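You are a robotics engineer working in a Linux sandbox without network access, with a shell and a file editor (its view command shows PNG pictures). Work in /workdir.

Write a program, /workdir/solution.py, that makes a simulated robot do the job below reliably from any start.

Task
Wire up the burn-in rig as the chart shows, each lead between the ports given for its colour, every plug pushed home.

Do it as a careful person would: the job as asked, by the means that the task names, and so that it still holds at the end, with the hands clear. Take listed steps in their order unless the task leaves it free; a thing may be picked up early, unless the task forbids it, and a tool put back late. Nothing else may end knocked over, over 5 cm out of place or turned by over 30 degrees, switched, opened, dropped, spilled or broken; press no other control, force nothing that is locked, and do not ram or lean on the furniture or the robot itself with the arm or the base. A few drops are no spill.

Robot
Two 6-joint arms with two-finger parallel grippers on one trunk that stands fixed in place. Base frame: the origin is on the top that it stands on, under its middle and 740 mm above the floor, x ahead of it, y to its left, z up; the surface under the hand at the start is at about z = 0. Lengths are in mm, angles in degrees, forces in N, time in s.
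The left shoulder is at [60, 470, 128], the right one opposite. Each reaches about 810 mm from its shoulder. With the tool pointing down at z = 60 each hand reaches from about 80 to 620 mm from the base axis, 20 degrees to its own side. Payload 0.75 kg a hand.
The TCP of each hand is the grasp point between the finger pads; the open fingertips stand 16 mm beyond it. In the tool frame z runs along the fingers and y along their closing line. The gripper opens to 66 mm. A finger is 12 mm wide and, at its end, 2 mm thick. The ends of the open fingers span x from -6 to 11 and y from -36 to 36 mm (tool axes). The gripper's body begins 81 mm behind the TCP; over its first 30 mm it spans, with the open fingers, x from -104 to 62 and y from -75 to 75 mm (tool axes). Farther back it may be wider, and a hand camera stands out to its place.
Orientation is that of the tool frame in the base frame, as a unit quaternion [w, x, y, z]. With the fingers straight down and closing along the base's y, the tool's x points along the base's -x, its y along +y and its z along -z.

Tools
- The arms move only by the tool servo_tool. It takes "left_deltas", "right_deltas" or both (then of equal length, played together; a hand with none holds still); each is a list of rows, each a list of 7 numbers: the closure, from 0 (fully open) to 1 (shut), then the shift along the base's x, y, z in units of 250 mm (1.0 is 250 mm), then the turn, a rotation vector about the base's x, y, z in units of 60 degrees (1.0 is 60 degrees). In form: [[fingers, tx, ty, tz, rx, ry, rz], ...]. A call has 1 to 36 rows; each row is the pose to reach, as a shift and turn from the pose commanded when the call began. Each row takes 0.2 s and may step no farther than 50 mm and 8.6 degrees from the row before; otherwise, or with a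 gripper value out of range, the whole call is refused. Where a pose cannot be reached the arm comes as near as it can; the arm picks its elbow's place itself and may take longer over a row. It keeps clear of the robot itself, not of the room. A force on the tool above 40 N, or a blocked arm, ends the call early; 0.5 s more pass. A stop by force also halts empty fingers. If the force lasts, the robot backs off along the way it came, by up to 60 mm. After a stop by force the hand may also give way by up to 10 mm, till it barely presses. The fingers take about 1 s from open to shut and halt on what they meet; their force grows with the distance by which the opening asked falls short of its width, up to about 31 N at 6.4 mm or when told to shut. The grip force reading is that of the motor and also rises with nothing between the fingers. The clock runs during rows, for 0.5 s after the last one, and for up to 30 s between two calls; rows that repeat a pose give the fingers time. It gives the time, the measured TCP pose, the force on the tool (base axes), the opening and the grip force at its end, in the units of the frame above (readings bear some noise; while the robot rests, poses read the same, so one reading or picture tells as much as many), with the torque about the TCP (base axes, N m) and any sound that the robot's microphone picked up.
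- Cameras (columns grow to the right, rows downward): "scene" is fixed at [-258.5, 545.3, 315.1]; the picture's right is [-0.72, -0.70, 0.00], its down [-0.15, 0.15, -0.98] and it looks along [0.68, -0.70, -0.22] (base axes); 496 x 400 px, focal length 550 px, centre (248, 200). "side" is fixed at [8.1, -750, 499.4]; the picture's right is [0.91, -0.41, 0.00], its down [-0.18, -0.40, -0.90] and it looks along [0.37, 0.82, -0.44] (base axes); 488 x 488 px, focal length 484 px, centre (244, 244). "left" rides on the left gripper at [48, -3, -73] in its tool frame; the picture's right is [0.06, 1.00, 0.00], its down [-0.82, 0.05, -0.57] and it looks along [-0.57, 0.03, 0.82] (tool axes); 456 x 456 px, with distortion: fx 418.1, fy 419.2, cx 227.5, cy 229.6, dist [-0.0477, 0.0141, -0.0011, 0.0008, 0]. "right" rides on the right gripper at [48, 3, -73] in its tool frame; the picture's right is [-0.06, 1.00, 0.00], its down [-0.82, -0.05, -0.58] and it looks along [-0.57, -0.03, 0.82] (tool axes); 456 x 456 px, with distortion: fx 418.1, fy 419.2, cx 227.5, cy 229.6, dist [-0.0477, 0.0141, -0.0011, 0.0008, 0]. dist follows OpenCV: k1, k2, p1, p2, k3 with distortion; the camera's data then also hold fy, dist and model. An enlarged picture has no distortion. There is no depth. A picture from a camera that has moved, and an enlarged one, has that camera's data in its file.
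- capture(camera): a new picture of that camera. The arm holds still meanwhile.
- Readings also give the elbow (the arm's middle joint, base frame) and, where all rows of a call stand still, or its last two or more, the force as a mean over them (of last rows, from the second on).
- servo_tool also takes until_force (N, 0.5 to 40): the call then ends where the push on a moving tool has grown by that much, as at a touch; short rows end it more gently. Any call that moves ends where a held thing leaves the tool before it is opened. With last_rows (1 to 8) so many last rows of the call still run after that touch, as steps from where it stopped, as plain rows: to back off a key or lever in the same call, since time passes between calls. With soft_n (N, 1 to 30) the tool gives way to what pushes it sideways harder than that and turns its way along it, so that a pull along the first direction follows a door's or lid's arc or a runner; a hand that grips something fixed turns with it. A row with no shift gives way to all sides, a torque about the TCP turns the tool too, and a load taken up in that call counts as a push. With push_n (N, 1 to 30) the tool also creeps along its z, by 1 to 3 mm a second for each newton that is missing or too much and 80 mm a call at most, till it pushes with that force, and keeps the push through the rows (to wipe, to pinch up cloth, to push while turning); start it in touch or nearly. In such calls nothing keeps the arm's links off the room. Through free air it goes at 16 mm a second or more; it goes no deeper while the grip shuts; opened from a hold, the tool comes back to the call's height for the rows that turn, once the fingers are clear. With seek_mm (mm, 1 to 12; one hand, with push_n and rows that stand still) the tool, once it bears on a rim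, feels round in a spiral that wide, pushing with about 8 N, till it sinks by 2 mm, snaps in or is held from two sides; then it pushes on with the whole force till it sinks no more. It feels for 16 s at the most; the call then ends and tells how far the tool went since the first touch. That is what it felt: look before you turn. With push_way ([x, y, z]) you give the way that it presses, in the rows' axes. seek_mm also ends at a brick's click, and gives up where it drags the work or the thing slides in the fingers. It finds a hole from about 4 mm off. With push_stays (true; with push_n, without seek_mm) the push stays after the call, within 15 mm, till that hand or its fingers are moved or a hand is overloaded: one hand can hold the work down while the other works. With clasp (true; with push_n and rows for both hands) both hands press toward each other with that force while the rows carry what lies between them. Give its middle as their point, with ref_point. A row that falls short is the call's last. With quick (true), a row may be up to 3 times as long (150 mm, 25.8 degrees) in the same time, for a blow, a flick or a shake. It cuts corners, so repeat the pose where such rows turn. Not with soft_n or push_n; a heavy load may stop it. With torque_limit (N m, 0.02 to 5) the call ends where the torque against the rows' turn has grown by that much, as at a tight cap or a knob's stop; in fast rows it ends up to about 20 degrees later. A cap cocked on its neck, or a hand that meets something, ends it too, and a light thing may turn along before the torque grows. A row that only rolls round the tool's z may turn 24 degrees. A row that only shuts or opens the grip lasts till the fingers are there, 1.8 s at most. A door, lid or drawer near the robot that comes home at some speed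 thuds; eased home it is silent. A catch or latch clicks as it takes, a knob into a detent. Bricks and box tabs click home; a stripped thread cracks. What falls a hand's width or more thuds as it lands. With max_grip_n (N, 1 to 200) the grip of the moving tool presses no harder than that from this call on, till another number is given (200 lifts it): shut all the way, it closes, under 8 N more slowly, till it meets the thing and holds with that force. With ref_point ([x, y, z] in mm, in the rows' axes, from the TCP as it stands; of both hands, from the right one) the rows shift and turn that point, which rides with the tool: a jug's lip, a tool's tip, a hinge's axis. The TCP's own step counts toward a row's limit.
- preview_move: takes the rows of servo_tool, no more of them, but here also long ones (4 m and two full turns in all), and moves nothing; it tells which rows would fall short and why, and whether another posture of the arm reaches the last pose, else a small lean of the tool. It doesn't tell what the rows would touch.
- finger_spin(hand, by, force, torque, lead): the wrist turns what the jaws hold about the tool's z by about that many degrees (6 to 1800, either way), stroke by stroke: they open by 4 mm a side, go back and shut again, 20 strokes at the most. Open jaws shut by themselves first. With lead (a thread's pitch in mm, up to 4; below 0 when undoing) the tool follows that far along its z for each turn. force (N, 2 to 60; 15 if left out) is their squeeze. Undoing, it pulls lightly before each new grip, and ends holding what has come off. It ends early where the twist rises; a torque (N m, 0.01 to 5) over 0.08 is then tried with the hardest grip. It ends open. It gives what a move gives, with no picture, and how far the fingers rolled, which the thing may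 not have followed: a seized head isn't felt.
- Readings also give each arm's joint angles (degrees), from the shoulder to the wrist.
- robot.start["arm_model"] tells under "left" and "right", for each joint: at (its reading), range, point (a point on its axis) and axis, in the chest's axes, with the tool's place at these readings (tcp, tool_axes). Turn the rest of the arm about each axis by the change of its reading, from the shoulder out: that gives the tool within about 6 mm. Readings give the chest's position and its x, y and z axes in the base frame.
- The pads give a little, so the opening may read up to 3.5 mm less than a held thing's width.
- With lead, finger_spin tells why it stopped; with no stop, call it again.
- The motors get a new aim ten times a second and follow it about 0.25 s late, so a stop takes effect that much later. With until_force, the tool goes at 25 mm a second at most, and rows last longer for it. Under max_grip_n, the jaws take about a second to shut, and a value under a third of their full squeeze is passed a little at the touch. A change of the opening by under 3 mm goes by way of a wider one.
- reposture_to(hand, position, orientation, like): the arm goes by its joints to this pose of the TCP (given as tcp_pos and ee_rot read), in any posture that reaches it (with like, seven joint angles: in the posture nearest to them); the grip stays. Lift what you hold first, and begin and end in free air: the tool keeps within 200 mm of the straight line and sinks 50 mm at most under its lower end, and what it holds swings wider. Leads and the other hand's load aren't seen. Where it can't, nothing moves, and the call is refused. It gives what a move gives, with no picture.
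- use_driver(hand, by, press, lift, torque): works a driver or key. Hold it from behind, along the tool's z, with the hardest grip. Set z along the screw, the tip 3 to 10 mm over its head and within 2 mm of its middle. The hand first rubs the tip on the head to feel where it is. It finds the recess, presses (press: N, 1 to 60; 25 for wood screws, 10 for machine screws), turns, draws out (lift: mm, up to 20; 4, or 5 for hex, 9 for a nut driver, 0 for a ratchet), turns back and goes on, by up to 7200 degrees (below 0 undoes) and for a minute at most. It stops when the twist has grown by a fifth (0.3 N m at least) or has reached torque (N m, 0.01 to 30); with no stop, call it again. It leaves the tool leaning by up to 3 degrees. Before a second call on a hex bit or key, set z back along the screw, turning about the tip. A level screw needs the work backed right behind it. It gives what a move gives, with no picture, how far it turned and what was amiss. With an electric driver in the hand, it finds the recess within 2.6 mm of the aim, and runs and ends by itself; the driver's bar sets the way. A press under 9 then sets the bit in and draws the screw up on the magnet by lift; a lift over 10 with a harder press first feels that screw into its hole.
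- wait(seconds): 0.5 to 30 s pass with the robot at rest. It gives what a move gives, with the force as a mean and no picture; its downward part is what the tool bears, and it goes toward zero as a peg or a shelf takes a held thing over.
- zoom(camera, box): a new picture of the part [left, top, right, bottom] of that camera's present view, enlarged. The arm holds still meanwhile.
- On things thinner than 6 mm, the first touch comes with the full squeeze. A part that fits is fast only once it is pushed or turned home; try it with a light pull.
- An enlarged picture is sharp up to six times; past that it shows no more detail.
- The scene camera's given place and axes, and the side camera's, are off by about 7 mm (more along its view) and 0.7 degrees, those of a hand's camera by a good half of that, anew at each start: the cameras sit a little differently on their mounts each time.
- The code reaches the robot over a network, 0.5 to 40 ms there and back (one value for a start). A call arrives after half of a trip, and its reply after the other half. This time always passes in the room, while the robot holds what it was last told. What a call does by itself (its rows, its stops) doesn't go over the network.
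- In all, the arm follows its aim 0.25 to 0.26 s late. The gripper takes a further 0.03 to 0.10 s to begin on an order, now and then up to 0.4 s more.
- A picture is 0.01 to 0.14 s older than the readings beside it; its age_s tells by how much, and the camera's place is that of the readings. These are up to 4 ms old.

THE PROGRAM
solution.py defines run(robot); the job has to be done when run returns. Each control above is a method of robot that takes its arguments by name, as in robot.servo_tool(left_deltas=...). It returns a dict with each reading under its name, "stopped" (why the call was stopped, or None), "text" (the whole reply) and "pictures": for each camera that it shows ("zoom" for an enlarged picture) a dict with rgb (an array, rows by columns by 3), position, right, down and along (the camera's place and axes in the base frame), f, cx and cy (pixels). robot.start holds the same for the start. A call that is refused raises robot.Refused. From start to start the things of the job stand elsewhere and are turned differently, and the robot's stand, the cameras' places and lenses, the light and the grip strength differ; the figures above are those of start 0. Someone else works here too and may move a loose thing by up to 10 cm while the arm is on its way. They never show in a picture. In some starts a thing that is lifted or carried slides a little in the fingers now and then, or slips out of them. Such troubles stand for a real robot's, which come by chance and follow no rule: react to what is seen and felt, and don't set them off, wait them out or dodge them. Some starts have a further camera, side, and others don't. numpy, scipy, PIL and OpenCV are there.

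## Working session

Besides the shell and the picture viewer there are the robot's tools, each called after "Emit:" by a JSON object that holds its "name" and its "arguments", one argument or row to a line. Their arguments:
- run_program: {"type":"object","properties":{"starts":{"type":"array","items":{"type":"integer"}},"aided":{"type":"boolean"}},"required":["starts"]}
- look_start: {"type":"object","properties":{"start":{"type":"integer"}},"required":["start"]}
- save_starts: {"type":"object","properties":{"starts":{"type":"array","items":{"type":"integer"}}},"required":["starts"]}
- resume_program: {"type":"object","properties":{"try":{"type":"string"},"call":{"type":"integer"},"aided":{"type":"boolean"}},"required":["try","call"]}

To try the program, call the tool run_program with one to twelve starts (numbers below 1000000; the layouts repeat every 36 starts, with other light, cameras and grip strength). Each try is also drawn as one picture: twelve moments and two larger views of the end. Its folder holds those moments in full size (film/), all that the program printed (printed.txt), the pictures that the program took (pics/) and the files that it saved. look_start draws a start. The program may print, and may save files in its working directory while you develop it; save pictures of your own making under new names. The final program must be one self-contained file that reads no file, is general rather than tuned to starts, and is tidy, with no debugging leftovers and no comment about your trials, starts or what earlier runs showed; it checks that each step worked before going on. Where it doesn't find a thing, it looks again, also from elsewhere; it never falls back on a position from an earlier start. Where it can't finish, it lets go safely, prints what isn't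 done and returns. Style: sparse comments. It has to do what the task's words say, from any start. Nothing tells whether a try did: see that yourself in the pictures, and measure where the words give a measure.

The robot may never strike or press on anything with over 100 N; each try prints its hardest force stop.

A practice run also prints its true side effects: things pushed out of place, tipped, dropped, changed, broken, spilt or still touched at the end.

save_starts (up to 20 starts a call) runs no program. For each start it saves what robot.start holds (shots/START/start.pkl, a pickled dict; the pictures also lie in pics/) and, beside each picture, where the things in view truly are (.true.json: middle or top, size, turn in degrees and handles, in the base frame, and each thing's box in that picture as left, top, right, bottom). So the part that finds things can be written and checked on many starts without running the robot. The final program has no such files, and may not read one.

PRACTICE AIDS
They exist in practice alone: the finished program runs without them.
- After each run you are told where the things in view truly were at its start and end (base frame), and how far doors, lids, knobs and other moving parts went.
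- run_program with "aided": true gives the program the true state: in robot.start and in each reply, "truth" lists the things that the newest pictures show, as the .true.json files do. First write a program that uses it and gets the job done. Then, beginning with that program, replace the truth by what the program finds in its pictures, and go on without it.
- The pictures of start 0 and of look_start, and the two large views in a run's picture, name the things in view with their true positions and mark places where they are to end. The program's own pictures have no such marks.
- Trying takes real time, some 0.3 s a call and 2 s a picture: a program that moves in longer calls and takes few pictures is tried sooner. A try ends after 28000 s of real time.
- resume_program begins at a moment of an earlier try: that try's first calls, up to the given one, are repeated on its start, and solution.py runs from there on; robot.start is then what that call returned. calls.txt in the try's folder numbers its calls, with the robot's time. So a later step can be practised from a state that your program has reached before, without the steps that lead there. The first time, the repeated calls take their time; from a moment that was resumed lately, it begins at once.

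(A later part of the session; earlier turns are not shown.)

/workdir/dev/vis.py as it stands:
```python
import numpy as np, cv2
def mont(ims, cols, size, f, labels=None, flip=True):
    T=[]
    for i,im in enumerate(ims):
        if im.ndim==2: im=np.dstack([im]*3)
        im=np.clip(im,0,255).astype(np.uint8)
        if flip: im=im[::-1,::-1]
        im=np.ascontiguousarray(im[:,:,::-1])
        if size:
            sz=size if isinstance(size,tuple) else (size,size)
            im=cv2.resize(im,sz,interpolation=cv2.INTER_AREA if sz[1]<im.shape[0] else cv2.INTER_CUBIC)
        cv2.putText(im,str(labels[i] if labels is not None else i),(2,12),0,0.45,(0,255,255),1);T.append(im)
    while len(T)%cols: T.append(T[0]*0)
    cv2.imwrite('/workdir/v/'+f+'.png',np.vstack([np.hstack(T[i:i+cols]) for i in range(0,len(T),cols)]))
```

```bash
cd /workdir; cat src/f_job.py; cat dev/x_log.py; cat dev/ld.py; cat dev/mk.sh
```

```text
def socket(port):
    return pose([0, PORTS[port][1], PORT_Z])


def distance_to_path(point, path):
    a, b = np.array(path[:-1]), np.array(path[1:])
    share = (((point - a) * (b - a)).sum(1) / np.maximum(norm(b - a) ** 2, 1e-6)).clip(0, 1)
    return norm(a + (b - a) * share[:, None] - point).min()


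class Job:
    BLOCKED = 2.5
    CARRY_Z = 65

    def __init__(self, robot):
        self.robot = robot
        self.arms = [Arm(robot, 'left'), Arm(robot, 'right')]
        self.out = list(self.arms)
        self.loose, self.seated, self.views = [], {}, []
        self.setbacks = dict.fromkeys(PORTS, 0)

    def use(self, arm):
        """Take the other arm out of the way."""
        for other in self.out:
            if other is not arm:
                other.travel(other.base @ pose([260, 390 * other.sign, 220], attitude(0)))
        self.out = [arm]

    def look(self, arm):
        view = arm.look()
        for plug in self.seated.values():
            view.hidden |= view.covered(plug.skin, 3)
        self.views = [*self.views[-11:], view]
        return view

    def view_from(self, arm, T):
        arm.closure = 0
        arm.travel(T)
        return self.look(arm)

    def sweep(self, arm, stations):
        """Pictures along the bench; a station is x from the rig, y from the robot, and where to look from."""
        self.use(arm)
        views = []
        for x, y, distance, lean, yaw in stations:
            place = np.array([x, carry(arm.base, [350, y * arm.sign, 0])[1], 5])
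            poses = [arm.vantage(place, distance, lean + more, (yaw - more) * arm.sign) for more in (0, 8, 16)]
            views += [self.view_from(arm, T) for T in [T for T in poses if arm.reaches(T)][:1]]
        return views

    def begin(self):
        first = [arm.look(self.robot.start['pictures'][arm.side]) for arm in self.arms]
        views = []
        for arm, view in zip(self.arms, first):
            own = self.sweep(arm, [(-60, 130, 200, 52, -10), (-110, -20, 280, 40, -25), (-120, 90, 280, 33, 0),
                                   (-100, 200, 280, 30, 20), (-110, 310, 280, 25, -10)])
            arm.find_fingers([view, *own])
            views += own
        self.note(views, [-200, 0], 560)

    def survey(self, x):
        views = []
        for arm in sorted(self.arms, key=lambda a: a not in self.out):
            views += self.sweep(arm, [(x, -10, 280, 38, -45), (x, 90, 280, 33, 0), (x, 200, 280, 28, -30), (x, 320, 280, 22, 0)])
        self.loose = []
        self.note(views, [-200, 0], 560)

    def open_ports(self, colour, kind):
        return sorted((p for p in CHART[colour] if p not in self.seated and PORTS[p][0] == kind), key=lambda p: PORTS[p][1])

    def note(self, views, middle, reach):
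        """Bring the list of loose plugs up to date around a place."""
        old, self.loose = self.loose, []
        for colour in COLOURS:
            if all(port in self.seated for port in CHART[colour]):
                continue
            found = find_plugs(views, colour, middle, reach)
            found += [p for p in old if p.colour == colour and all(norm(p.middle - q.middle) > 13 for q in found)
                      and (sum(v.shows(v.px(p.middle)) for v in views) < 2 or p.filled(views) > 0.5)
                      and norm(p.middle[:2] - middle[:2]) > 25]
            for kind in PLUGS:
                self.loose += [p for p in found if p.kind == kind][:len(self.open_ports(colour, kind))]

    def inspect(self, arm, plug):
        """Look at a plug from three sides. Gives it as it lies now, and what is around it."""
        place = plug.middle - 6 * plug.T[:3, 0]
        options = [(attitude(lean, yaw)[:, 2], yaw, arm.vantage(place, 175, lean, yaw))
                   for lean in (22, 36, 50) for yaw in range(-120, 121, 15)]
        options = [o for o in options if headroom(o[2], GAP) > 25 and arm.reaches(o[2])]
        if len(options) < 3:
            raise Trouble('no view of the plug')
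        chosen = [max(options, key=lambda o: o[0] @ attitude(25, plug.yaw)[:, 2])]
        for _ in range(2):
            chosen.append(max(options, key=lambda o: min(0.7, *(norm(o[0] - c[0]) for c in chosen))
                              - abs(wrap(o[1] - plug.yaw)) / 500 - 0.5 * o[0][2]))
        chosen.sort(key=lambda o: o[1])
        if abs(wrap(chosen[0][1] - plug.yaw)) < abs(wrap(chosen[2][1] - plug.yaw)):
            chosen.reverse()
        views = [self.view_from(arm, T) for _, _, T in chosen]
        self.note(views, place, 120)
        alike = [p for p in self.loose if (p.colour, p.kind) == (plug.colour, plug.kind) and norm(p.middle - plug.middle) < 25]
        if not alike:
            raise Moved
        plug = min(alike, key=lambda p: norm(p.middle - plug.middle))
        return plug, Clutter(views, place, [*self.loose, *self.seated.values()])

    def tasks(self):
        """Each loose plug with the port that it is for."""
        for colour, kind in product(COLOURS, PLUGS):
            plugs = sorted((p for p in self.loose if (p.colour, p.kind) == (colour, kind)), key=lambda p: p.middle[1])
            yield from zip(plugs, self.open_ports(colour, kind))

    def serves(self, arm, plug, grasp, port):
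        """Whether the arm can plug in what it has taken like this."""
        hold = inverse(plug.T) @ grasp.T
        T = socket(port) @ hold
        return (not plug.on_edge and abs(wrap(grasp.yaw - plug.yaw)) < 90 and headroom(T, grasp.gap, 3) > 0
                and arm.reaches(moved(T, 6 * X), moved(T, [-45, 0, self.CARRY_Z - PORT_Z])))

    def takes(self, arm, grasp):
        return headroom(grasp.T, grasp.gap, 3) > -1 and arm.reaches(grasp.T, grasp.hover)

    def arm_for(self, plug, port):
        """The arm that is to take the plug, and whether it can also plug it in."""
        grasps = [Grasp(plug.middle, plug.yaw + flip, tilt, 1, 25, 0) for flip in (0, 180) for tilt in (25, 32, 15, 3)]
        arms = sorted(self.arms, key=lambda a: -a.sign * carry(inverse(a.base), plug.middle + socket(port)[:3, 3])[1])
        for grasp, arm in product(grasps[:4], arms):
            if self.takes(arm, grasp) and self.serves(arm, plug, grasp, port):
                return arm, True
        arms.sort(key=lambda a: -a.sign * carry(inverse(a.base), plug.middle)[1])
        return next((arm for grasp, arm in product(grasps, arms) if self.takes(arm, grasp)), arms[0]), False

    def other_end(self, plug):
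        return next((p for p in [*self.seated.values(), *self.loose] if p.colour == plug.colour and p is not plug), plug)

    def drawback(self, plug, port, direct):
        """How much speaks against dealing with this plug next: above all, that its cable would bury others."""
        cost, mate = 0.8 * self.setbacks[port], self.other_end(plug)
        if not direct:
            return cost + 0.45
        y = PORTS[port][1]
        if mate in self.loose:
            bend = mate.middle[:2] - 110 * mate.T[:2, 0]
            path = [(0, y), (-80, y), (bend + [-190, y]) / 2, bend]
            cost += 0.15 + ramp(norm(mate.middle[:2] - [-20, y]), 230, 380)
        else:
            depth = 230 - 0.35 * abs(y - mate.middle[1])
            path = [(0, y), (-0.7 * depth, y), (-depth, (y + mate.middle[1]) / 2), (-0.7 * depth, mate.middle[1])]
        for other in self.loose:
            if other is not plug:
                cost += ramp(distance_to_path(other.middle[:2], path), 32, 10) * (0.5 + ramp(other.middle[0], -150, -60))
        return cost

    def step(self):
        plans = [(plug, port, *self.arm_for(plug, port)) for plug, port in self.tasks()]
        plug, port, arm, _ = min(plans, key=lambda p: self.drawback(p[0], p[1], p[3]) + 0.1 * (p[2] not in self.out))
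        try:
            self.use(arm)
            self.deal_with(arm, plug, port)
        except Moved:
            self.setbacks[port] += 0.2
        except Trouble as trouble:
            print(f'{plug.colour} plug for {port}: {trouble}')
            self.setbacks[port] += 1
            self.let_go(arm)

    def deal_with(self, arm, plug, port):
        plug, clutter = self.inspect(arm, plug)
        verdicts, options = {}, []
        for grasp in clutter.grasps(plug):
            key = grasp.yaw, grasp.tilt
            if key not in verdicts and headroom(grasp.T, grasp.gap, 3) > -1:
                verdicts[key] = self.takes(arm, grasp)
                if verdicts[key]:
                    direct = self.serves(arm, plug, grasp, port)
                    options.append((grasp.cost + 1.5 * (not direct), direct, grasp))
        _, direct, grasp = min(options, key=lambda o: o[0], default=(0, False, None))
        if grasp is None or grasp.harm > self.BLOCKED:
            self.setbacks[port] += 0.5
            return self.free(arm, plug, port, clutter, grasp)
        held = self.pick(arm, plug, grasp, clutter.views)
        if direct:
            self.plug_in(arm, held, port)
        else:
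            self.lay_down(arm, held, self.free_place(arm, held, port))

    def descend(self, arm, grasp):
        way = grasp.T[:3, 2]
        near = moved(grasp.T, -14 * way)
        arm.move(near, speed=45)
        for _ in range(3):
            if abs(between(arm.hand, near)[:3] @ grasp.T[:3, 1]) < 0.9:
                break
            arm.arrive(near, way)
        arm.move(grasp.T, speed=18)
        if abs(between(arm.hand, grasp.T)[2]) > 1.2:
            arm.arrive(grasp.T, way, 3)

    def pick(self, arm, plug, grasp, views):
        """Take the plug. Gives it with its pose in the hand's frame."""
        arm.closure = 1 - (grasp.gap + 14) / GAP
        arm.travel(grasp.hover)
        view = arm.look()
        check = plug.fitted([view], [3, 3, 0.3, 1, 1, 6])
        if check.match < 0.4 or norm(check.middle - plug.middle) > 2 or check.fill < 0.4:
            raise Moved
        arm.closure = 1 - grasp.gap / GAP
        self.descend(arm, grasp)
        arm.grip(0)
        if plug in self.loose:
            self.loose.remove(plug)
        width = plug.height if plug.on_edge else plug.width
        if not -2.8 < arm.gap - width < 0.3:
            self.loose.append(plug)
            raise Trouble(f'the fingers closed to {arm.gap} mm on a plug {width} mm wide')
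        held = plug.at(inverse(arm.hand) @ plug.T)
        # the pads square the plug up between them
        ahead = unit(held.T[:3, 0] * [1, 0, 1])
        k = 2 if plug.on_edge else 1
        R = np.zeros((3, 3))
        R[:, 0], R[:, k] = ahead, Y * np.sign(held.T[1, k])
        R[:, 3 - k] = np.cross(R[:, (4 - k) % 3], R[:, (5 - k) % 3])
        held = plug.at(pose(held.middle * [1, 0, 1] - R @ plug.centre, R))
        arm.move(moved(arm.hand, -6 * plug.T[:3, 0] + 8 * Z), grasp.hover, speed=70)
        return held

    def in_hand(self, arm, held):
        """Where the plug now sits in the fingers, and the picture that shows it."""
        if arm.gap < 6:
            raise Trouble('the plug slipped out of the fingers')
        view = arm.look()
        view.paints
        fingers = view.hidden
        view = copy(view)
        del view.paints
        view.hidden = np.zeros_like(fingers)
        for side in (-1, 1):
            pad = lattice((-25, TIP_BACK + 1), side * (arm.gap / 2 + np.array([0.6, 2])), (0, TIP_Z))
            view.hidden |= view.covered(carry(view.hand, pad.reshape(-1, 3)))
        plug = held.at(view.hand @ held.T).fitted([view], [2, 0.5, 2, 1, 8, 1], (3, 1.5, 0.8))
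        now = held.at(inverse(view.hand) @ plug.T)
        now.match = plug.match
        return now, view

    def plug_in(self, arm, held, port):
        def hand_at(x, z=0):
            return moved(mouth, [x, 0, z]) @ inverse(held.T)

        def depth():
            return (arm.hand @ held.T)[0, 3]

        mouth = socket(port)
        arm.travel(hand_at(-45, self.CARRY_Z - PORT_Z), speed=120, above=self.CARRY_Z - 5)
        arm.move(hand_at(-held.tip - 24), hand_at(-held.tip - 14), speed=60, hold=1)
        now, view = self.in_hand(arm, held)
        if now.match < 0.5 or norm(between(held.T, now.T)[:3]) > 4:
            self.lay_down(arm, held, self.free_place(arm, held, port))
            raise Trouble('the plug slid in the fingers')
        held = now
        mark = next(m for m in MARKS if m.name == port)
        uv, score = mark.find(view, 10)
        if score > 0.7:
            steps = view.px(mark.place + mark.axes) - view.px(mark.place)
            mouth = moved(mouth, np.linalg.solve(steps.T, uv - view.px(mark.place)) @ mark.axes)
        for offset in ((0, 0), (0, 0.9), (0, -0.9)):
            target = moved(hand_at(-held.tip - 2), [0, *offset])
            for _ in range(5):
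                arm.arrive(target, X)
                if abs(carry(arm.hand @ held.T, held.tip * X) - carry(target @ held.T, held.tip * X))[1:].max() < 0.6:
                    break
            arm.move(moved(target, 6 * X), speed=10, learn=False)
            for force in (3, 7, 11, 11):
                before = depth()
                arm.press(moved(hand_at(min(before + 4, 3)), [0, *offset]), force * X)
                if depth() - before < 0.5 and (depth() > -1.5 or depth() < 1 - held.tip):
                    break
            if depth() > -1.8:
                break
            arm.move(moved(target, -4 * X), speed=30)
        else:
            arm.move(hand_at(-45, 20), speed=60)
            self.lay_down(arm, held, self.free_place(arm, held, port))
            raise Trouble('it would not go in')
        self.seated[port] = held.at(socket(port))
        self.let_go(arm)

    def let_go(self, arm):
        """Ease off, open the fingers a little and draw them back."""
        if arm.closure == 1:
            arm.send([moved(arm.command, between(arm.command, arm.aim(arm.q, np.zeros(6))) * s) for s in (0.5, 1)])
            arm.grip(arm.gap + 9)
        T = arm.hand
        if T[2, 3] < 70:
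            arm.move(moved(T, -16 * T[:3, 2]), moved(T, -24 * T[:3, 2] + 12 * Z), speed=70)

    def free_place(self, arm, held, port):
        """A clear place to lay the plug, from where an arm can take it to its port."""
        here, mate = (arm.hand @ held.T)[:3, 3], self.other_end(held)
        grid = lattice(np.arange(-330, -20, 2), np.arange(-330, 400, 2), [3])[:, :, 0]
        busy = np.full(grid.shape[:2], 0.06)
        for view in self.views:
            uv = view.px(grid)
            shown = view.shows(uv) & (unit(view.T[:3, 3] - grid)[..., 2] > 0.5)
            busy = np.where(shown, 0.3 * busy + 0.7 * (1 - sample(view.bare, uv)), busy)
        busy = cv2.GaussianBlur(busy, (0, 0), 5, sigmaY=7)
        cost = 10 * busy + norm(grid - here) / 600 + abs(grid[..., 0] + 140) / 400
        for plug in self.loose:
            cost += 3 * ramp(norm((grid - plug.middle) * [0.7, 1, 0]), 42, 25)
        for plug in self.seated.values():
            cost += 2 * ramp(abs(grid[..., 1] - plug.middle[1]), 25, 12) * ramp(grid[..., 0], -130, -90)
        if mate is not held:
            cost += ramp(norm(grid - mate.middle), 240, 320) * (0.5 if mate in self.loose else 20)
        cost[(grid[..., 0] > -70) | (carry(inverse(arm.base), grid)[..., 0] < 235)] = np.inf
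        places, cost = grid[::4, ::4].reshape(-1, 3), cost[::4, ::4].ravel()
        roll = turn(X * (90 * np.sign(held.T[1, 2]) * -1 if abs(held.T[1, 2]) > 0.7 else 0))
        takers = [a for a in self.arms if any(self.serves(a, held.at(np.eye(4)), Grasp(held.centre, 0, tilt, -4, 25, 0), port)
                                              for tilt in (25, 32))]
        for yaws in ((0,), (-25, 25), (-70, 70)):
            for place in places[np.argsort(cost)[:(cost < 15).sum()]]:
                for yaw in yaws:
                    R = turn(Z * yaw)
                    plug = held.at(pose([*place[:2], held.height / 2] - R @ held.centre, R))
                    T = plug.T @ pose(R=roll) @ inverse(held.T)
                    if arm.reaches(moved(T, Z * (self.CARRY_Z - 5)), T) and any(
                            self.takes(a, Grasp(plug.middle - 12 * a.sign * Y, yaw, 25, 1, 25, 0)) for a in takers):
                        return plug.T @ pose(R=roll)
        raise Trouble('no place to lay the plug')

    def lay_down(self, arm, held, place):
        T = place @ inverse(held.T)
        arm.travel(moved(T, Z * (self.CARRY_Z - 5)), speed=120, above=self.CARRY_Z - 5)
        arm.move(moved(T, 14 * Z), speed=90)
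        arm.move(moved(T, 1.5 * Z), speed=30)
        self.loose.append(held.at(place))
        self.let_go(arm)

    def free(self, arm, plug, port, clutter, grasp):
        """Lift the cable that lies over the plug aside, or draw the plug out by its own."""
        tugs = []
        ahead, left = turn(Z * plug.yaw).T[:2]
        if grasp is not None:
            colour, point = grasp.blocker
            for pinch in clutter.pinches(colour, point, 35)[:150]:
                across = pinch.T[:3, 1]
                side = np.sign((point - plug.middle - 6 * ahead) @ across)
                tugs.append((pinch.cost + 2 * ramp(point[0], -90, -60), pinch, 38 * side * across, 18))
        tail = plug.T[:3, 3] - (plug.length + BOOT + 8) * ahead
        for pinch in clutter.pinches(plug.colour, tail, 45)[:150]:
            side = np.sign((plug.middle - grasp.blocker[1]) @ left) if grasp else 0
            tugs.append((pinch.cost + 0.5, pinch, -40 * ahead + 35 * side * left - 30 * X, 4))
        tugs.sort(key=lambda t: t[0] + 1.5 * ((t[3] > 10) == getattr(self, 'last_tug', {}).get(port)))
        for _, pinch, shift, lift in tugs:
            end = moved(pinch.T, shift)
            if self.takes(arm, pinch) and arm.reaches(moved(end, 40 * Z)) and headroom(end, 15) > -1:
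                break
        else:
            raise Trouble('no way to get at it')
        self.last_tug = {port: lift > 10}
        arm.closure = 1 - pinch.gap / GAP
        arm.travel(pinch.hover)
        self.descend(arm, pinch)
        arm.grip(0)
        if arm.gap > 0.6:
            arm.move(moved(pinch.T, lift * Z), moved(end, lift * Z), moved(end, (3 - pinch.low) * Z), speed=50)
            if lift < 10:
                self.loose[self.loose.index(plug)] = plug.at(moved(plug.T, 0.7 * shift))
        self.let_go(arm)

    def check(self):
        """Look at every plug that was put in; one that is not home counts as still to do."""

    def run(self):
        self.begin()
        searches = 0
        for _ in range(60):
            if len(self.seated) == len(PORTS):
                break
            if not self.loose:
                self.survey((-110, -230, -60)[searches % 3])
                searches += 1
            else:
                self.step()
        self.use(None)


def run(robot):
    Job(robot).run()


import pickle, time, traceback
np.set_printoptions(linewidth=200, suppress=True, precision=1)
_N = [0]; _T0 = time.time(); _CLK = [0]
def keep(tag, view=None, **kw):
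    if view is not None:
        kw.update({k: view.__dict__[k] for k in ('size', 'f', 'c', 'dist', 'T', 'hand', 'q', 'reported')}, rgb=view.rgb.astype(np.uint8))
    with open('log.pkl', 'ab') as f: pickle.dump(dict(tag=tag, **kw), f)
def say(*a):
    with open('say.txt', 'a') as f: _print(f'[{_CLK[0]:.0f}s v{_N[0] - 1}]', *a, file=f)
_print = print
def print(*a): _print(*a); say('!!', *a)
def show(p): return f"{p.colour} {p.kind} {p.middle} yaw {p.yaw:.0f} roll {np.degrees(np.arctan2(p.T[2,1],p.T[2,2])):.0f} pitch {np.degrees(np.arcsin(p.T[2,0])):.0f} m {p.match:.2f} f {p.fill:.2f}"
def gshow(g): return g and f"tilt {g.tilt} yaw {g.yaw:.0f} low {g.low:.1f} gap {g.gap} cost {g.cost:.1f} harm {g.harm:.1f} {getattr(g, 'blocker', None) and (str(g.blocker[0]), g.blocker[1])}"
def hook(cls, name, before=None, after=None):
    f = getattr(cls, name, None)
    if f is None: return
    def g(self, *a, **k):
        if before: before(self, *a, **k)
        try: r = f(self, *a, **k)
        except Moved:
            if name in ('inspect', 'pick'): say('!! moved in', name)
            raise
        if after: after(self, r, *a, **k)
        return r
    setattr(cls, name, g)
def _look(self, v, *a, **k):
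    v.n = _N[0]; keep('view', v, n=_N[0], gap=self.gap, side=self.side); _N[0] += 1
hook(Arm, 'look', after=_look)
def _sent(self, r, *a, **k):
    _CLK[0] = self.reply['clock']
    extra = [t for t in self.reply['text'].split('\n') if t and not t.startswith(('left', 'right', 'chest', 'clock'))]
    if extra or self.reply['stopped']: say('  text', self.reply['stopped'], extra)
    if norm(self.force) > 30: say('  force', self.force)
hook(Arm, 'send', after=_sent)
hook(Arm, 'find_fingers', after=lambda s, r, *a: say('fingers', r))
hook(Arm, 'grip', after=lambda s, r, gap, **k: gap or say('  grip', s.gap, s.reply[s.side + '_grip_force'], 'low', carry(s.hand, [TIP_BACK, 0, TIP_Z])[2].round(1)))
_H = [None, None]
hook(Arm, 'press', after=lambda s, r, T, F: say('  press', norm(F), between(socket(_H[1]), s.hand @ _H[0].T), s.force))
hook(Job, 'begin', after=lambda s, r: say('begin', s.arms[0].x[:3], *['\n     ' + show(p) for p in s.loose]))
hook(Job, 'survey', after=lambda s, r, *a: say('survey', *['\n     ' + show(p) for p in s.loose]))
hook(Job, 'deal_with', before=lambda s, arm, plug, port: say('DEAL', arm.side, show(plug), port, f'real {time.time() - _T0:.0f}'))
def _insp(s, r, *a):
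    say('  seen', show(r[0]), [v.n for v in r[1].views])
    keep('clutter', n=_N[0] - 1, views=[v.n for v in r[1].views], points=r[1].points, colours=r[1].colours, plugs=[(p.colour, p.kind, p.T) for p in r[1].plugs], target=r[1].plugs.index(r[0]))
hook(Job, 'inspect', after=_insp)
hook(Job, 'descend', before=lambda s, arm, g, *a: say('  descend', gshow(g)), after=lambda s, r, arm, g, *a: say('  down', between(g.T, arm.hand), arm.force))
def _inh(s, r, arm, held):
    _H[0] = r[0]; say('  in hand', between(np.eye(4), inverse(held.T) @ r[0].T), round(r[0].match, 2))
    keep('inhand', n=_N[0] - 1, colour=held.colour, kind=held.kind, before=held.T, after=r[0].T)
hook(Job, 'in_hand', after=_inh)
def _pin(s, arm, held, port): _H[:] = held, port
hook(Job, 'plug_in', before=_pin, after=lambda s, r, arm, held, port: say('  SEATED', port, len(s.seated)))
hook(Job, 'lay_down', before=lambda s, arm, held, place, *a: say('  LAY', between(np.eye(4), place)))
hook(Job, 'free', before=lambda s, arm, plug, port, c, g: say('  FREE', gshow(g)))
_run = run
def run(robot):
    try: _run(robot)
    except BaseException:
        say(traceback.format_exc()); raise
    say('END real', round(time.time() - _T0))
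import pickle, sys, numpy as np
sys.path.insert(0,'/workdir/dev')
from core import *
from vis import mont
np.set_printoptions(linewidth=200, suppress=True, precision=2)
def load(run):
    L=[]
    with open(f'/workdir/runs/{run}/log.pkl','rb') as f:
        while True:
            try: L.append(pickle.load(f))
            except EOFError: break
    return L
def asview(e):
    v=View.__new__(View); v.__dict__.update(e); v.rgb=e['rgb'].astype(np.float32)
    v.grey=cv2.GaussianBlur(v.rgb[..., :2].mean(2), (0, 0), 0.6); v.hidden=np.zeros(v.grey.shape,bool)
    return v
RGB=dict(black=(0,0,0),red=(255,0,0),yellow=(255,220,0),blue=(0,60,255),green=(0,200,0),white=(255,255,255))
def painted(v):
    im=np.full(v.rgb.shape,128.)
    for c,p in v.paints.items(): im+=p[...,None]*(np.array(RGB[c])-128)
    im[v.hidden]=(90,60,90)
    return im
def opened(e):
    v=asview(e);v.hide_fingers(e.get('gap',66));return v
#!/bin/bash
# usage: mk.sh experiment.py
cd /workdir; cat src/[a-y]_*.py > dev/core.py; cat dev/core.py "$@" > solution.py; python3 -m py_compile solution.py
```

```bash
cd /workdir; ls runs | tail -20; cat runs/011_start2/say.txt | grep -v '  press\|  down\|in hand' | cut -c1-200 | head -220
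```

```text
004_start1
005_start0
005_start1
005_start17
005_start7
006_start0
006_start1
006_start2
007_start0
008_start0
009_start11
009_start16
009_start19
009_start2
009_start30
009_start8
010_start0
011_start0
011_start2
011_start8
[16s v6] fingers False
[29s v11] fingers True
[29s v11] begin [-416.7   83.1   -3.7] 
     black dc [-103.2  120.     5.4] yaw -12 roll 1 pitch -0 m 0.90 f 0.94 
     black dc [-109.8  518.6    5.5] yaw -116 roll -1 pitch -0 m 0.68 f 1.00 
     red usb-a [-113.3   -9.     4.4] yaw -9 roll -1 pitch 0 m 0.96 f 1.00 
     red usb-c [-118.6  -55.     4.2] yaw -9 roll 2 pitch 0 m 0.99 f 1.00 
     yellow usb-a [-70.7 260.1   5.2] yaw 16 roll -0 pitch -0 m 0.88 f 1.00 
     yellow usb-c [-85.3 220.6   5.4] yaw 20 roll -1 pitch 0 m 0.87 f 0.98 
     blue usb-a [-66.9 -91.7   5.1] yaw -14 roll 1 pitch -0 m 0.99 f 1.00 
     blue usb-c [ -76.3 -136.9    4.6] yaw -15 roll -2 pitch -0 m 0.97 f 0.99 
     green jack [-47.1  19.8   4.7] yaw -3 roll -2 pitch 1 m 0.97 f 1.00 
     green jack [-49.9 -26.3   4.7] yaw -3 roll 3 pitch 1 m 0.97 f 1.00 
     white jack [ -71.9 -197.6    4.9] yaw 14 roll 1 pitch -1 m 0.99 f 1.00 
     white jack [ -60.9 -242.6    4.8] yaw 13 roll -3 pitch -1 m 0.97 f 0.99
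[29s v11] DEAL right blue usb-a [-66.9 -91.7   5.1] yaw -14 roll 1 pitch -0 m 0.99 f 1.00 HUB 3 real 64
[61s v14]   seen blue usb-a [-67.1 -91.7   5.2] yaw -14 roll -0 pitch 0 m 0.87 f 1.00 [12, 13, 14]
[70s v15]   descend tilt 25 yaw -14 low 0.8 gap 29 cost 0.0 harm 0.0 None
[74s v15]   grip 15.9 30.1 low 0.8
[93s v16]   text None ['heard: snap']
[97s v16]   SEATED HUB 3 1
[97s v16] DEAL right white jack [ -60.9 -242.6    4.8] yaw 13 roll -3 pitch -1 m 0.97 f 0.99 LOGGER B real 159
[112s v19]   seen white jack [ -60.9 -242.3    4.7] yaw 14 roll -1 pitch 0 m 0.96 f 0.94 [17, 18, 19]
[118s v20]   descend tilt 25 yaw 14 low 0.8 gap 23 cost 0.0 harm 0.0 None
[122s v20]   grip 9.9 30.5 low 0.5
[135s v21]   text None ['heard: snap']
[136s v21]   force [-29.9  -0.2   7.1]
[140s v21]   SEATED LOGGER B 2
[142s v21] DEAL left yellow usb-c [-85.3 220.6   5.4] yaw 20 roll -1 pitch 0 m 0.87 f 0.98 DOCK B IN real 216
[155s v24]   seen yellow usb-c [-84.5 220.7   4. ] yaw 20 roll 1 pitch 0 m 0.95 f 1.00 [22, 23, 24]
[163s v25]   descend tilt 25 yaw 20 low 0.8 gap 25 cost 0.0 harm 0.0 None
[168s v25]   grip 12.0 30.0 low 0.7
[169s v25]   LAY [-133.    86.     4.5    0.     0.     0. ]
[181s v25] DEAL right white jack [ -72.  -197.4    4.6] yaw 14 roll -1 pitch 0 m 0.93 f 0.88 DOCK B SENSE real 265
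[195s v28]   seen white jack [ -71.8 -197.1    4.9] yaw 12 roll 0 pitch -0 m 0.96 f 0.93 [26, 27, 28]
[202s v29]   descend tilt 25 yaw 12 low 0.8 gap 23 cost 0.3 harm 0.0 None
[206s v29]   grip 9.9 29.9 low 1.1
[219s v30]   text None ['heard: snap']
[224s v30]   SEATED DOCK B SENSE 3
[224s v30] DEAL right green jack [-50.4 -26.5   5.2] yaw -3 roll -1 pitch 0 m 0.97 f 1.00 LOGGER A real 327
[238s v33]   seen green jack [-50.3 -26.2   4.9] yaw -3 roll 3 pitch 1 m 0.95 f 1.00 [31, 32, 33]
[247s v34]   descend tilt 25 yaw -3 low 0.8 gap 23 cost 0.0 harm 0.0 None
[251s v34]   grip 9.9 30.0 low 0.6
[266s v35]   text None ['heard: snap']
[271s v35]   SEATED LOGGER A 4
[271s v35] DEAL right blue usb-c [ -74.2 -134.4    4. ] yaw -40 roll 2 pitch 1 m 0.78 f 0.90 LOGGER USB real 395
[282s v38]   seen blue usb-c [ -70.8 -144.9    4.4] yaw -36 roll 2 pitch 1 m 0.87 f 0.96 [36, 37, 38]
[289s v39]   descend tilt 25 yaw -36 low 0.8 gap 23 cost 0.9 harm 0.8 ('white', array([ -77.8, -123.5,   17.8]))
[293s v39]   grip 12.0 29.8 low 0.6
[304s v40]   text None ['heard: snap']
[308s v40]   SEATED LOGGER USB 5
[308s v40] DEAL right green jack [-47.7  19.8   5. ] yaw -3 roll -3 pitch 0 m 0.90 f 1.00 DOCK A SENSE real 455
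[322s v43]   seen green jack [-43.7  23.6   5.1] yaw 29 roll 2 pitch 1 m 0.93 f 1.00 [41, 42, 43]
[330s v44]   descend tilt 25 yaw 29 low 0.8 gap 23 cost 0.0 harm 0.0 None
[334s v44]   grip 9.9 29.6 low 0.7
[346s v45]   text None ['heard: snap']
[350s v45]   SEATED DOCK A SENSE 6
[354s v45] DEAL left yellow usb-a [-70.6 260.3   4.5] yaw 16 roll 1 pitch 0 m 0.88 f 1.00 HUB 2 real 517
[366s v48]   seen yellow usb-a [-70.7 260.3   4.6] yaw 16 roll 3 pitch 0 m 0.91 f 1.00 [46, 47, 48]
[374s v49]   descend tilt 25 yaw 16 low 0.8 gap 29 cost 0.0 harm 0.0 None
[377s v49]   grip 15.9 30.2 low -0.3
[391s v50]   text None ['heard: snap']
[396s v50]   SEATED HUB 2 7
[396s v50] DEAL left black dc [-103.6  120.3    5.1] yaw -14 roll -2 pitch 1 m 0.90 f 0.84 HUB DC real 574
[410s v53]   seen black dc [-102.6  120.     5.2] yaw -12 roll -4 pitch 0 m 0.86 f 0.87 [51, 52, 53]
[410s v53]   FREE tilt 25 yaw -12 low 0.8 gap 20.5 cost 5.4 harm 5.0 ('yellow', array([-89.4, 122.8,  15.8]))
[418s v53]   descend tilt 3 yaw -31 low 12.8 gap 14 cost 0.2 harm 0.0 None
[423s v53]   grip 0.0 23.6 low 12.4
[426s v53] DEAL left black dc [-191.7  129.7    5.5] yaw -27 roll 0 pitch -0 m 0.77 f 1.00 SUPPLY OUT real 600
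[439s v56] !! moved in inspect
[439s v56] DEAL left black dc [-102.9  158.9    4.7] yaw -15 roll 2 pitch -1 m 0.85 f 0.95 SUPPLY OUT real 613
[457s v59]   seen black dc [-104.   158.9    5.5] yaw -15 roll -2 pitch 1 m 0.92 f 0.86 [57, 58, 59]
[464s v60]   descend tilt 3 yaw -15 low 0.8 gap 22 cost 0.6 harm 0.2 ('yellow', array([-117.7,  144.5,   12.8]))
[468s v60]   grip 10.9 30.2 low 0.0
[484s v61]   text None ['heard: snap']
[489s v61]   SEATED SUPPLY OUT 8
[489s v61] DEAL left red usb-a [-106.9  -39.3    5.8] yaw -12 roll -2 pitch -4 m 0.76 f 0.80 HUB 1 real 675
[500s v64] !! moved in inspect
[507s v64] DEAL right yellow usb-c [-131.8   60.4    4.3] yaw -23 roll 5 pitch 1 m 0.96 f 1.00 DOCK B IN real 691
[517s v67]   seen yellow usb-c [-122.    64.7    4.3] yaw -80 roll -1 pitch -2 m 0.92 f 1.00 [65, 66, 67]
[523s v68]   descend tilt 15 yaw -80 low 0.8 gap 25 cost 0.1 harm 0.0 None
[526s v68]   grip 12.0 29.6 low -0.3
[541s v69]   text None ['heard: snap']
[546s v69]   SEATED DOCK B IN 9
[548s v69] DEAL left black dc [-101.7  118.     4.7] yaw -23 roll 0 pitch 3 m 0.73 f 0.95 HUB DC real 756
[563s v72] !! moved in inspect
[568s v72] DEAL right red usb-a [-111.5  -70.4    5.3] yaw 107 roll 3 pitch -1 m 0.52 f 0.96 HUB 1 real 771
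[583s v75] !! moved in inspect
[583s v75] DEAL right black dc [-19.6  71.6   5.3] yaw 32 roll -0 pitch -1 m 1.00 f 0.85 HUB DC real 786
[600s v78]   seen black dc [-19.8  71.4   5.4] yaw 33 roll 1 pitch 1 m 0.91 f 0.86 [76, 77, 78]
[600s v78]   FREE tilt 25 yaw 33 low 0.8 gap 24 cost 6.5 harm 6.5 ('blue', array([-29.1,  60.4,  19.9]))
[604s v78]   descend tilt 3 yaw 25 low -0.3 gap 14 cost 1.1 harm 0.8 None
[608s v78]   grip 1.7 29.9 low -0.4
[618s v78] DEAL left black dc [-77.7  76.5   5.4] yaw 33 roll 1 pitch 1 m 0.00 f 0.00 HUB DC real 842
[628s v81] !! moved in inspect
[628s v81] DEAL left black dc [-30.2  25.7   5.3] yaw 3 roll -1 pitch -1 m 0.98 f 0.97 HUB DC real 854
[639s v84]   seen black dc [-30.2  25.7   5.2] yaw 2 roll -3 pitch -1 m 0.96 f 0.96 [82, 83, 84]
[642s v85]   descend tilt 25 yaw 2 low 0.8 gap 24 cost 0.0 harm 0.0 None
[652s v85]   grip 10.9 30.0 low 2.6
[665s v86]   text None ['heard: snap']
[670s v86]   SEATED HUB DC 10
[693s v94] survey 
     red usb-a [-94.3 -51.6  13.6] yaw -41 roll -2 pitch 6 m 0.67 f 0.99
[698s v94] DEAL left red usb-a [-94.3 -51.6  13.6] yaw -41 roll -2 pitch 6 m 0.67 f 0.99 HUB 1 real 956
[709s v97] !! moved in inspect
[716s v97] DEAL right red usb-c [-118.4  -55.3    4.3] yaw -7 roll 0 pitch -0 m 0.62 f 0.84 DOCK A IN real 975
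[729s v100]   seen red usb-c [-117.9  -55.4    4. ] yaw -6 roll -0 pitch 1 m 0.69 f 0.91 [98, 99, 100]
[729s v100]   FREE tilt 25 yaw -6 low 0.8 gap 25 cost 5.8 harm 5.8 ('blue', array([-115.4,  -46.6,   12.8]))
[736s v100]   descend tilt 3 yaw -7 low -0.3 gap 14 cost 0.7 harm 0.0 None
[740s v100]   grip 1.6 29.6 low -0.7
[746s v100] DEAL right red usb-c [-169.5  -76.6    4. ] yaw -6 roll -0 pitch 1 m 0.00 f 0.00 DOCK A IN real 1015
[759s v103]   seen red usb-c [-190.5  -87.1    3.4] yaw -8 roll -1 pitch 0 m 0.93 f 1.00 [101, 102, 103]
[759s v103]   FREE tilt 25 yaw -8 low 0.8 gap 25 cost 2.6 harm 2.6 ('green', array([-172.5,  -90. ,    6.8]))
[768s v103]   descend tilt 3 yaw 38 low 4.1 gap 14 cost 0.6 harm 0.0 None
[772s v103]   grip 1.6 30.1 low 3.4
[777s v103] DEAL right red usb-c [-190.5  -87.1    3.4] yaw -8 roll -1 pitch 0 m 0.93 f 1.00 DOCK A IN real 1064
[788s v106]   seen red usb-c [-184.9  -98.2    3.8] yaw -32 roll 2 pitch 0 m 0.82 f 0.97 [104, 105, 106]
[788s v106]   FREE tilt 25 yaw -32 low 0.8 gap 25 cost 5.0 harm 5.0 ('green', array([-180.5, -108.3,    9.8]))
[793s v106]   descend tilt 3 yaw -33 low -0.3 gap 14 cost 0.2 harm 0.0 None
[796s v106]   grip 1.7 30.2 low -0.7
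[805s v106] DEAL left red usb-a [-91.6 -48.7   4.5] yaw -30 roll 0 pitch 1 m 0.61 f 0.91 HUB 1 real 1106
[816s v109]   seen red usb-a [-92.  -47.5   5.3] yaw -29 roll 1 pitch -0 m 0.68 f 0.92 [107, 108, 109]
[816s v109]   FREE tilt 25 yaw -29 low 0.8 gap 29 cost 5.8 harm 5.8 ('yellow', array([-92.8, -30.7,  17.8]))
[821s v109]   descend tilt 15 yaw -56 low 14.3 gap 14 cost 0.6 harm 0.0 None
[825s v109]   grip 0.0 22.7 low 15.0
[828s v109] DEAL left red usb-a [-92.  -47.5   5.3] yaw -29 roll 1 pitch -0 m 0.68 f 0.92 HUB 1 real 1136
[837s v112]   seen red usb-a [-92.3 -47.6   5. ] yaw -29 roll 1 pitch -0 m 0.64 f 0.93 [110, 111, 112]
[837s v112]   FREE tilt 25 yaw -29 low 0.8 gap 29 cost 5.8 harm 5.8 ('yellow', array([-93.3, -30.6,  17.8]))
[841s v112]   descend tilt 15 yaw -40 low -0.3 gap 14 cost 1.0 harm 0.0 None
[846s v112]   grip 0.0 24.1 low 0.3
[854s v112] DEAL right red usb-c [-216.4  -62.6    3.8] yaw -32 roll 2 pitch 0 m 0.00 f 0.00 DOCK A IN real 1171
[865s v115]   seen red usb-c [-232.3  -72.8    3.6] yaw -62 roll 2 pitch 1 m 0.92 f 1.00 [113, 114, 115]
[870s v116]   descend tilt 25 yaw -62 low 0.8 gap 25 cost 0.0 harm 0.0 None
[873s v116]   grip 12.0 30.2 low -0.2
[892s v117]   text None ['heard: snap']
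[897s v117]   SEATED DOCK A IN 11
[900s v117] DEAL left red usb-a [-92.3 -47.6   5. ] yaw -29 roll 1 pitch -0 m 0.64 f 0.93 HUB 1 real 1260
[911s v120]   seen red usb-a [-86.9 -53.4   4.8] yaw -64 roll -3 pitch 2 m 0.62 f 0.92 [118, 119, 120]
[911s v120]   FREE tilt 25 yaw -64 low 0.8 gap 29 cost 5.8 harm 5.8 ('yellow', array([-89.6, -35.7,  16.8]))
[916s v120]   descend tilt 15 yaw -55 low 13.3 gap 14 cost 0.9 harm 0.0 None
[919s v120]   grip 0.0 22.1 low 12.9
[922s v120] DEAL left red usb-a [-86.9 -53.4   4.8] yaw -64 roll -3 pitch 2 m 0.62 f 0.92 HUB 1 real 1292
[931s v123]   seen red usb-a [-85.9 -54.2   5.1] yaw -68 roll 0 pitch 0 m 0.70 f 0.90 [121, 122, 123]
[931s v123]   FREE tilt 25 yaw -68 low 0.8 gap 29 cost 5.8 harm 5.8 ('yellow', array([-88.6, -36. ,  17.8]))
[936s v123]   descend tilt 15 yaw -55 low 13.9 gap 14 cost 0.9 harm 0.0 None
[940s v123]   grip 0.0 23.0 low 14.4
[943s v123] DEAL left red usb-a [-85.9 -54.2   5.1] yaw -68 roll 0 pitch 0 m 0.70 f 0.90 HUB 1 real 1324
[951s v126]   seen red usb-a [-85.8 -54.1   5.3] yaw -67 roll -1 pitch -1 m 0.77 f 0.92 [124, 125, 126]
[951s v126]   FREE tilt 25 yaw -67 low 0.8 gap 29 cost 5.8 harm 5.8 ('yellow', array([-88.2, -34.6,  18.8]))
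[955s v126]   descend tilt 15 yaw -57 low 13.6 gap 14 cost 0.8 harm 0.0 None
[960s v126]   grip 0.0 23.2 low 10.9
[964s v126] DEAL left red usb-a [-85.8 -54.1   5.3] yaw -67 roll -1 pitch -1 m 0.77 f 0.92 HUB 1 real 1356
[972s v129]   seen red usb-a [-85.7 -54.4   5. ] yaw -68 roll -0 pitch 0 m 0.75 f 0.91 [127, 128, 129]
[972s v129]   FREE tilt 25 yaw -68 low 0.8 gap 29 cost 5.8 harm 5.8 ('yellow', array([-88.1, -36.6,  16.8]))
[978s v129]   descend tilt 15 yaw -55 low 13.6 gap 14 cost 0.8 harm 0.0 None
[981s v129]   grip 0.0 23.8 low 14.0
[985s v129] DEAL left red usb-a [-85.7 -54.4   5. ] yaw -68 roll -0 pitch 0 m 0.75 f 0.91 HUB 1 real 1384
[992s v132]   seen red usb-a [-86.  -54.1   5.3] yaw -68 roll -2 pitch 1 m 0.74 f 0.89 [130, 131, 132]
[992s v132]   FREE tilt 25 yaw -68 low 0.8 gap 29 cost 5.8 harm 5.8 ('yellow', array([-89. , -35.9,  17.8]))
[997s v132]   descend tilt 15 yaw -55 low 13.7 gap 14 cost 0.8 harm 0.0 None
[1000s v132]   grip 0.0 23.0 low 13.7
[1003s v132] DEAL left red usb-a [-86.  -54.1   5.3] yaw -68 roll -2 pitch 1 m 0.74 f 0.89 HUB 1 real 1410
[1011s v135]   seen red usb-a [-85.7 -54.1   5.1] yaw -68 roll -2 pitch 0 m 0.74 f 0.89 [133, 134, 135]
[1011s v135]   FREE tilt 25 yaw -68 low 0.8 gap 29 cost 5.8 harm 5.8 ('yellow', array([-88.3, -36.6,  16.8]))
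[1016s v135]   descend tilt 15 yaw -54 low 13.7 gap 14 cost 0.8 harm 0.0 None
[1021s v135]   grip 0.0 23.5 low 13.6
[1024s v135] DEAL left red usb-a [-85.7 -54.1   5.1] yaw -68 roll -2 pitch 0 m 0.74 f 0.89 HUB 1 real 1438
[1031s v138]   seen red usb-a [-85.9 -53.9   5.3] yaw -68 roll -2 pitch 1 m 0.73 f 0.89 [136, 137, 138]
[1031s v138]   FREE tilt 25 yaw -68 low 0.8 gap 29 cost 5.8 harm 5.8 ('yellow', array([-88.9, -35.6,  17.8]))
[1036s v138]   descend tilt 15 yaw -55 low 13.8 gap 14 cost 0.8 harm 0.0 None
[1043s v138]   grip 0.0 23.6 low 14.3
[1046s v138] DEAL left red usb-a [-85.9 -53.9   5.3] yaw -68 roll -2 pitch 1 m 0.73 f 0.89 HUB 1 real 1466
[1053s v141]   seen red usb-a [-85.7 -54.3   5.1] yaw -68 roll -3 pitch 1 m 0.78 f 0.89 [139, 140, 141]
[1053s v141]   FREE tilt 25 yaw -68 low 0.8 gap 29 cost 5.8 harm 5.8 ('yellow', array([-88.2, -37.3,  17.8]))
[1058s v141]   descend tilt 15 yaw -54 low 13.4 gap 14 cost 0.9 harm 0.0 None
[1063s v141]   grip 0.0 23.2 low 12.6
[1067s v141] DEAL left red usb-a [-85.7 -54.3   5.1] yaw -68 roll -3 pitch 1 m 0.78 f 0.89 HUB 1 real 1497
[1074s v144]   seen red usb-a [-85.5 -54.4   4.9] yaw -68 roll -2 pitch 1 m 0.76 f 0.91 [142, 143, 144]
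[1074s v144]   FREE tilt 25 yaw -68 low 0.8 gap 29 cost 5.8 harm 5.8 ('yellow', array([-88. , -36.7,  16.8]))
[1079s v144]   descend tilt 15 yaw -55 low 13.5 gap 14 cost 0.9 harm 0.0 None
[1084s v144]   grip 0.0 21.7 low 14.3
[1087s v144] DEAL left red usb-a [-85.5 -54.4   4.9] yaw -68 roll -2 pitch 1 m 0.76 f 0.91 HUB 1 real 1527
[1095s v147]   seen red usb-a [-85.7 -54.2   5.1] yaw -68 roll -2 pitch 0 m 0.75 f 0.90 [145, 146, 147]
[1095s v147]   FREE tilt 25 yaw -68 low 0.8 gap 29 cost 5.8 harm 5.8 ('yellow', array([-88.8, -35.9,  17.8]))
[1100s v147]   descend tilt 15 yaw -55 low 13.7 gap 14 cost 0.8 harm 0.0 None
[1107s v147]   grip 0.0 21.1 low 14.5
[1110s v147] DEAL left red usb-a [-85.7 -54.2   5.1] yaw -68 roll -2 pitch 0 m 0.75 f 0.90 HUB 1 real 1557
[1118s v150]   seen red usb-a [-85.7 -54.4   5.2] yaw -68 roll -2 pitch 0 m 0.77 f 0.91 [148, 149, 150]
[1118s v150]   FREE tilt 25 yaw -68 low 0.8 gap 29 cost 5.8 harm 5.8 ('yellow', array([-89. , -35.7,  18.8]))
[1123s v150]   descend tilt 15 yaw -56 low 13.8 gap 14 cost 0.8 harm 0.0 None
[1127s v150]   grip 0.0 22.2 low 13.9
[1130s v150] DEAL left red usb-a [-85.7 -54.4   5.2] yaw -68 roll -2 pitch 0 m 0.77 f 0.91 HUB 1 real 1585
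[1138s v153]   seen red usb-a [-85.9 -53.9   5.3] yaw -68 roll -3 pitch 1 m 0.75 f 0.91 [151, 152, 153]
[1138s v153]   FREE tilt 25 yaw -68 low 0.8 gap 29 cost 5.8 harm 5.8 ('yellow', array([-89. , -35.8,  17.8]))
[1144s v153]   descend tilt 15 yaw -56 low 13.9 gap 14 cost 0.8 harm 0.0 None
[1147s v153]   grip 0.0 22.6 low 13.5
[1151s v153] DEAL left red usb-a [-85.9 -53.9   5.3] yaw -68 roll -3 pitch 1 m 0.75 f 0.91 HUB 1 real 1613
[1158s v156]   seen red usb-a [-85.7 -54.4   4.9] yaw -68 roll -2 pitch 0 m 0.78 f 0.89 [154, 155, 156]
[1158s v156]   FREE tilt 25 yaw -68 low 0.8 gap 29 cost 5.8 harm 5.8 ('yellow', array([-88.2, -36.4,  16.8]))
[1165s v156]   descend tilt 15 yaw -56 low 13.5 gap 14 cost 0.8 harm 0.0 None
[1168s v156]   grip 0.0 21.7 low 13.8
[1171s v156] DEAL left red usb-a [-85.7 -54.4   4.9] yaw -68 roll -2 pitch 0 m 0.78 f 0.89 HUB 1 real 1642
[1179s v159]   seen red usb-a [-85.6 -54.2   5.2] yaw -68 roll -2 pitch 0 m 0.75 f 0.90 [157, 158, 159]
[1179s v159]   FREE tilt 25 yaw -68 low 0.8 gap 29 cost 5.8 harm 5.8 ('yellow', array([-88. , -36.8,  17.8]))
[1185s v159]   descend tilt 15 yaw -56 low 13.8 gap 14 cost 0.9 harm 0.0 None
[1190s v159]   grip 0.0 23.4 low 13.5
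[1193s v159] DEAL left red usb-a [-85.6 -54.2   5.2] yaw -68 roll -2 pitch 0 m 0.75 f 0.90 HUB 1 real 1670
[1201s v162]   seen red usb-a [-85.8 -54.3   4.9] yaw -68 roll -3 pitch 1 m 0.74 f 0.90 [160, 161, 162]
[1201s v162]   FREE tilt 25 yaw -68 low 0.8 gap 29 cost 5.8 harm 5.8 ('yellow', array([-88.9, -35.7,  17.8]))
[1207s v162]   descend tilt 15 yaw -55 low 13.4 gap 14 cost 0.8 harm 0.0 None
[1212s v162]   grip 2.2 30.2 low 8.1
[1218s v162] DEAL left red usb-a [-85.8 -54.3   4.9] yaw -68 roll -3 pitch 1 m 0.74 f 0.90 HUB 1 real 1718
[1226s v165]   seen red usb-a [-84.5 -54.7   5.3] yaw -72 roll -2 pitch 0 m 0.80 f 0.92 [163, 164, 165]
[1231s v166]   descend tilt 25 yaw -72 low 4.1 gap 23.5 cost 2.7 harm 0.8 ('yellow', array([-77.1, -37.7,  19.8]))
[1236s v166]   grip 0.0 22.6 low 8.5
[1236s v166] !! red plug for HUB 1: the fingers closed to 0.0 mm on a plug 17 mm wide
[1239s v166] DEAL left red usb-a [-84.5 -54.7   5.3] yaw -72 roll -2 pitch 0 m 0.80 f 0.92 HUB 1 real 1767
[1248s v169]   seen red usb-a [-88.8 -63.4   5.2] yaw -72 roll -0 pitch -0 m 0.72 f 0.95 [167, 168, 169]
[1248s v169]   FREE tilt 25 yaw -72 low 0.8 gap 29 cost 5.8 harm 5.8 ('blue', array([-102.4,  -61. ,    7.8]))
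[1252s v169]   descend tilt 15 yaw -72 low -0.1 gap 9 cost 1.7 harm 0.8 None
```

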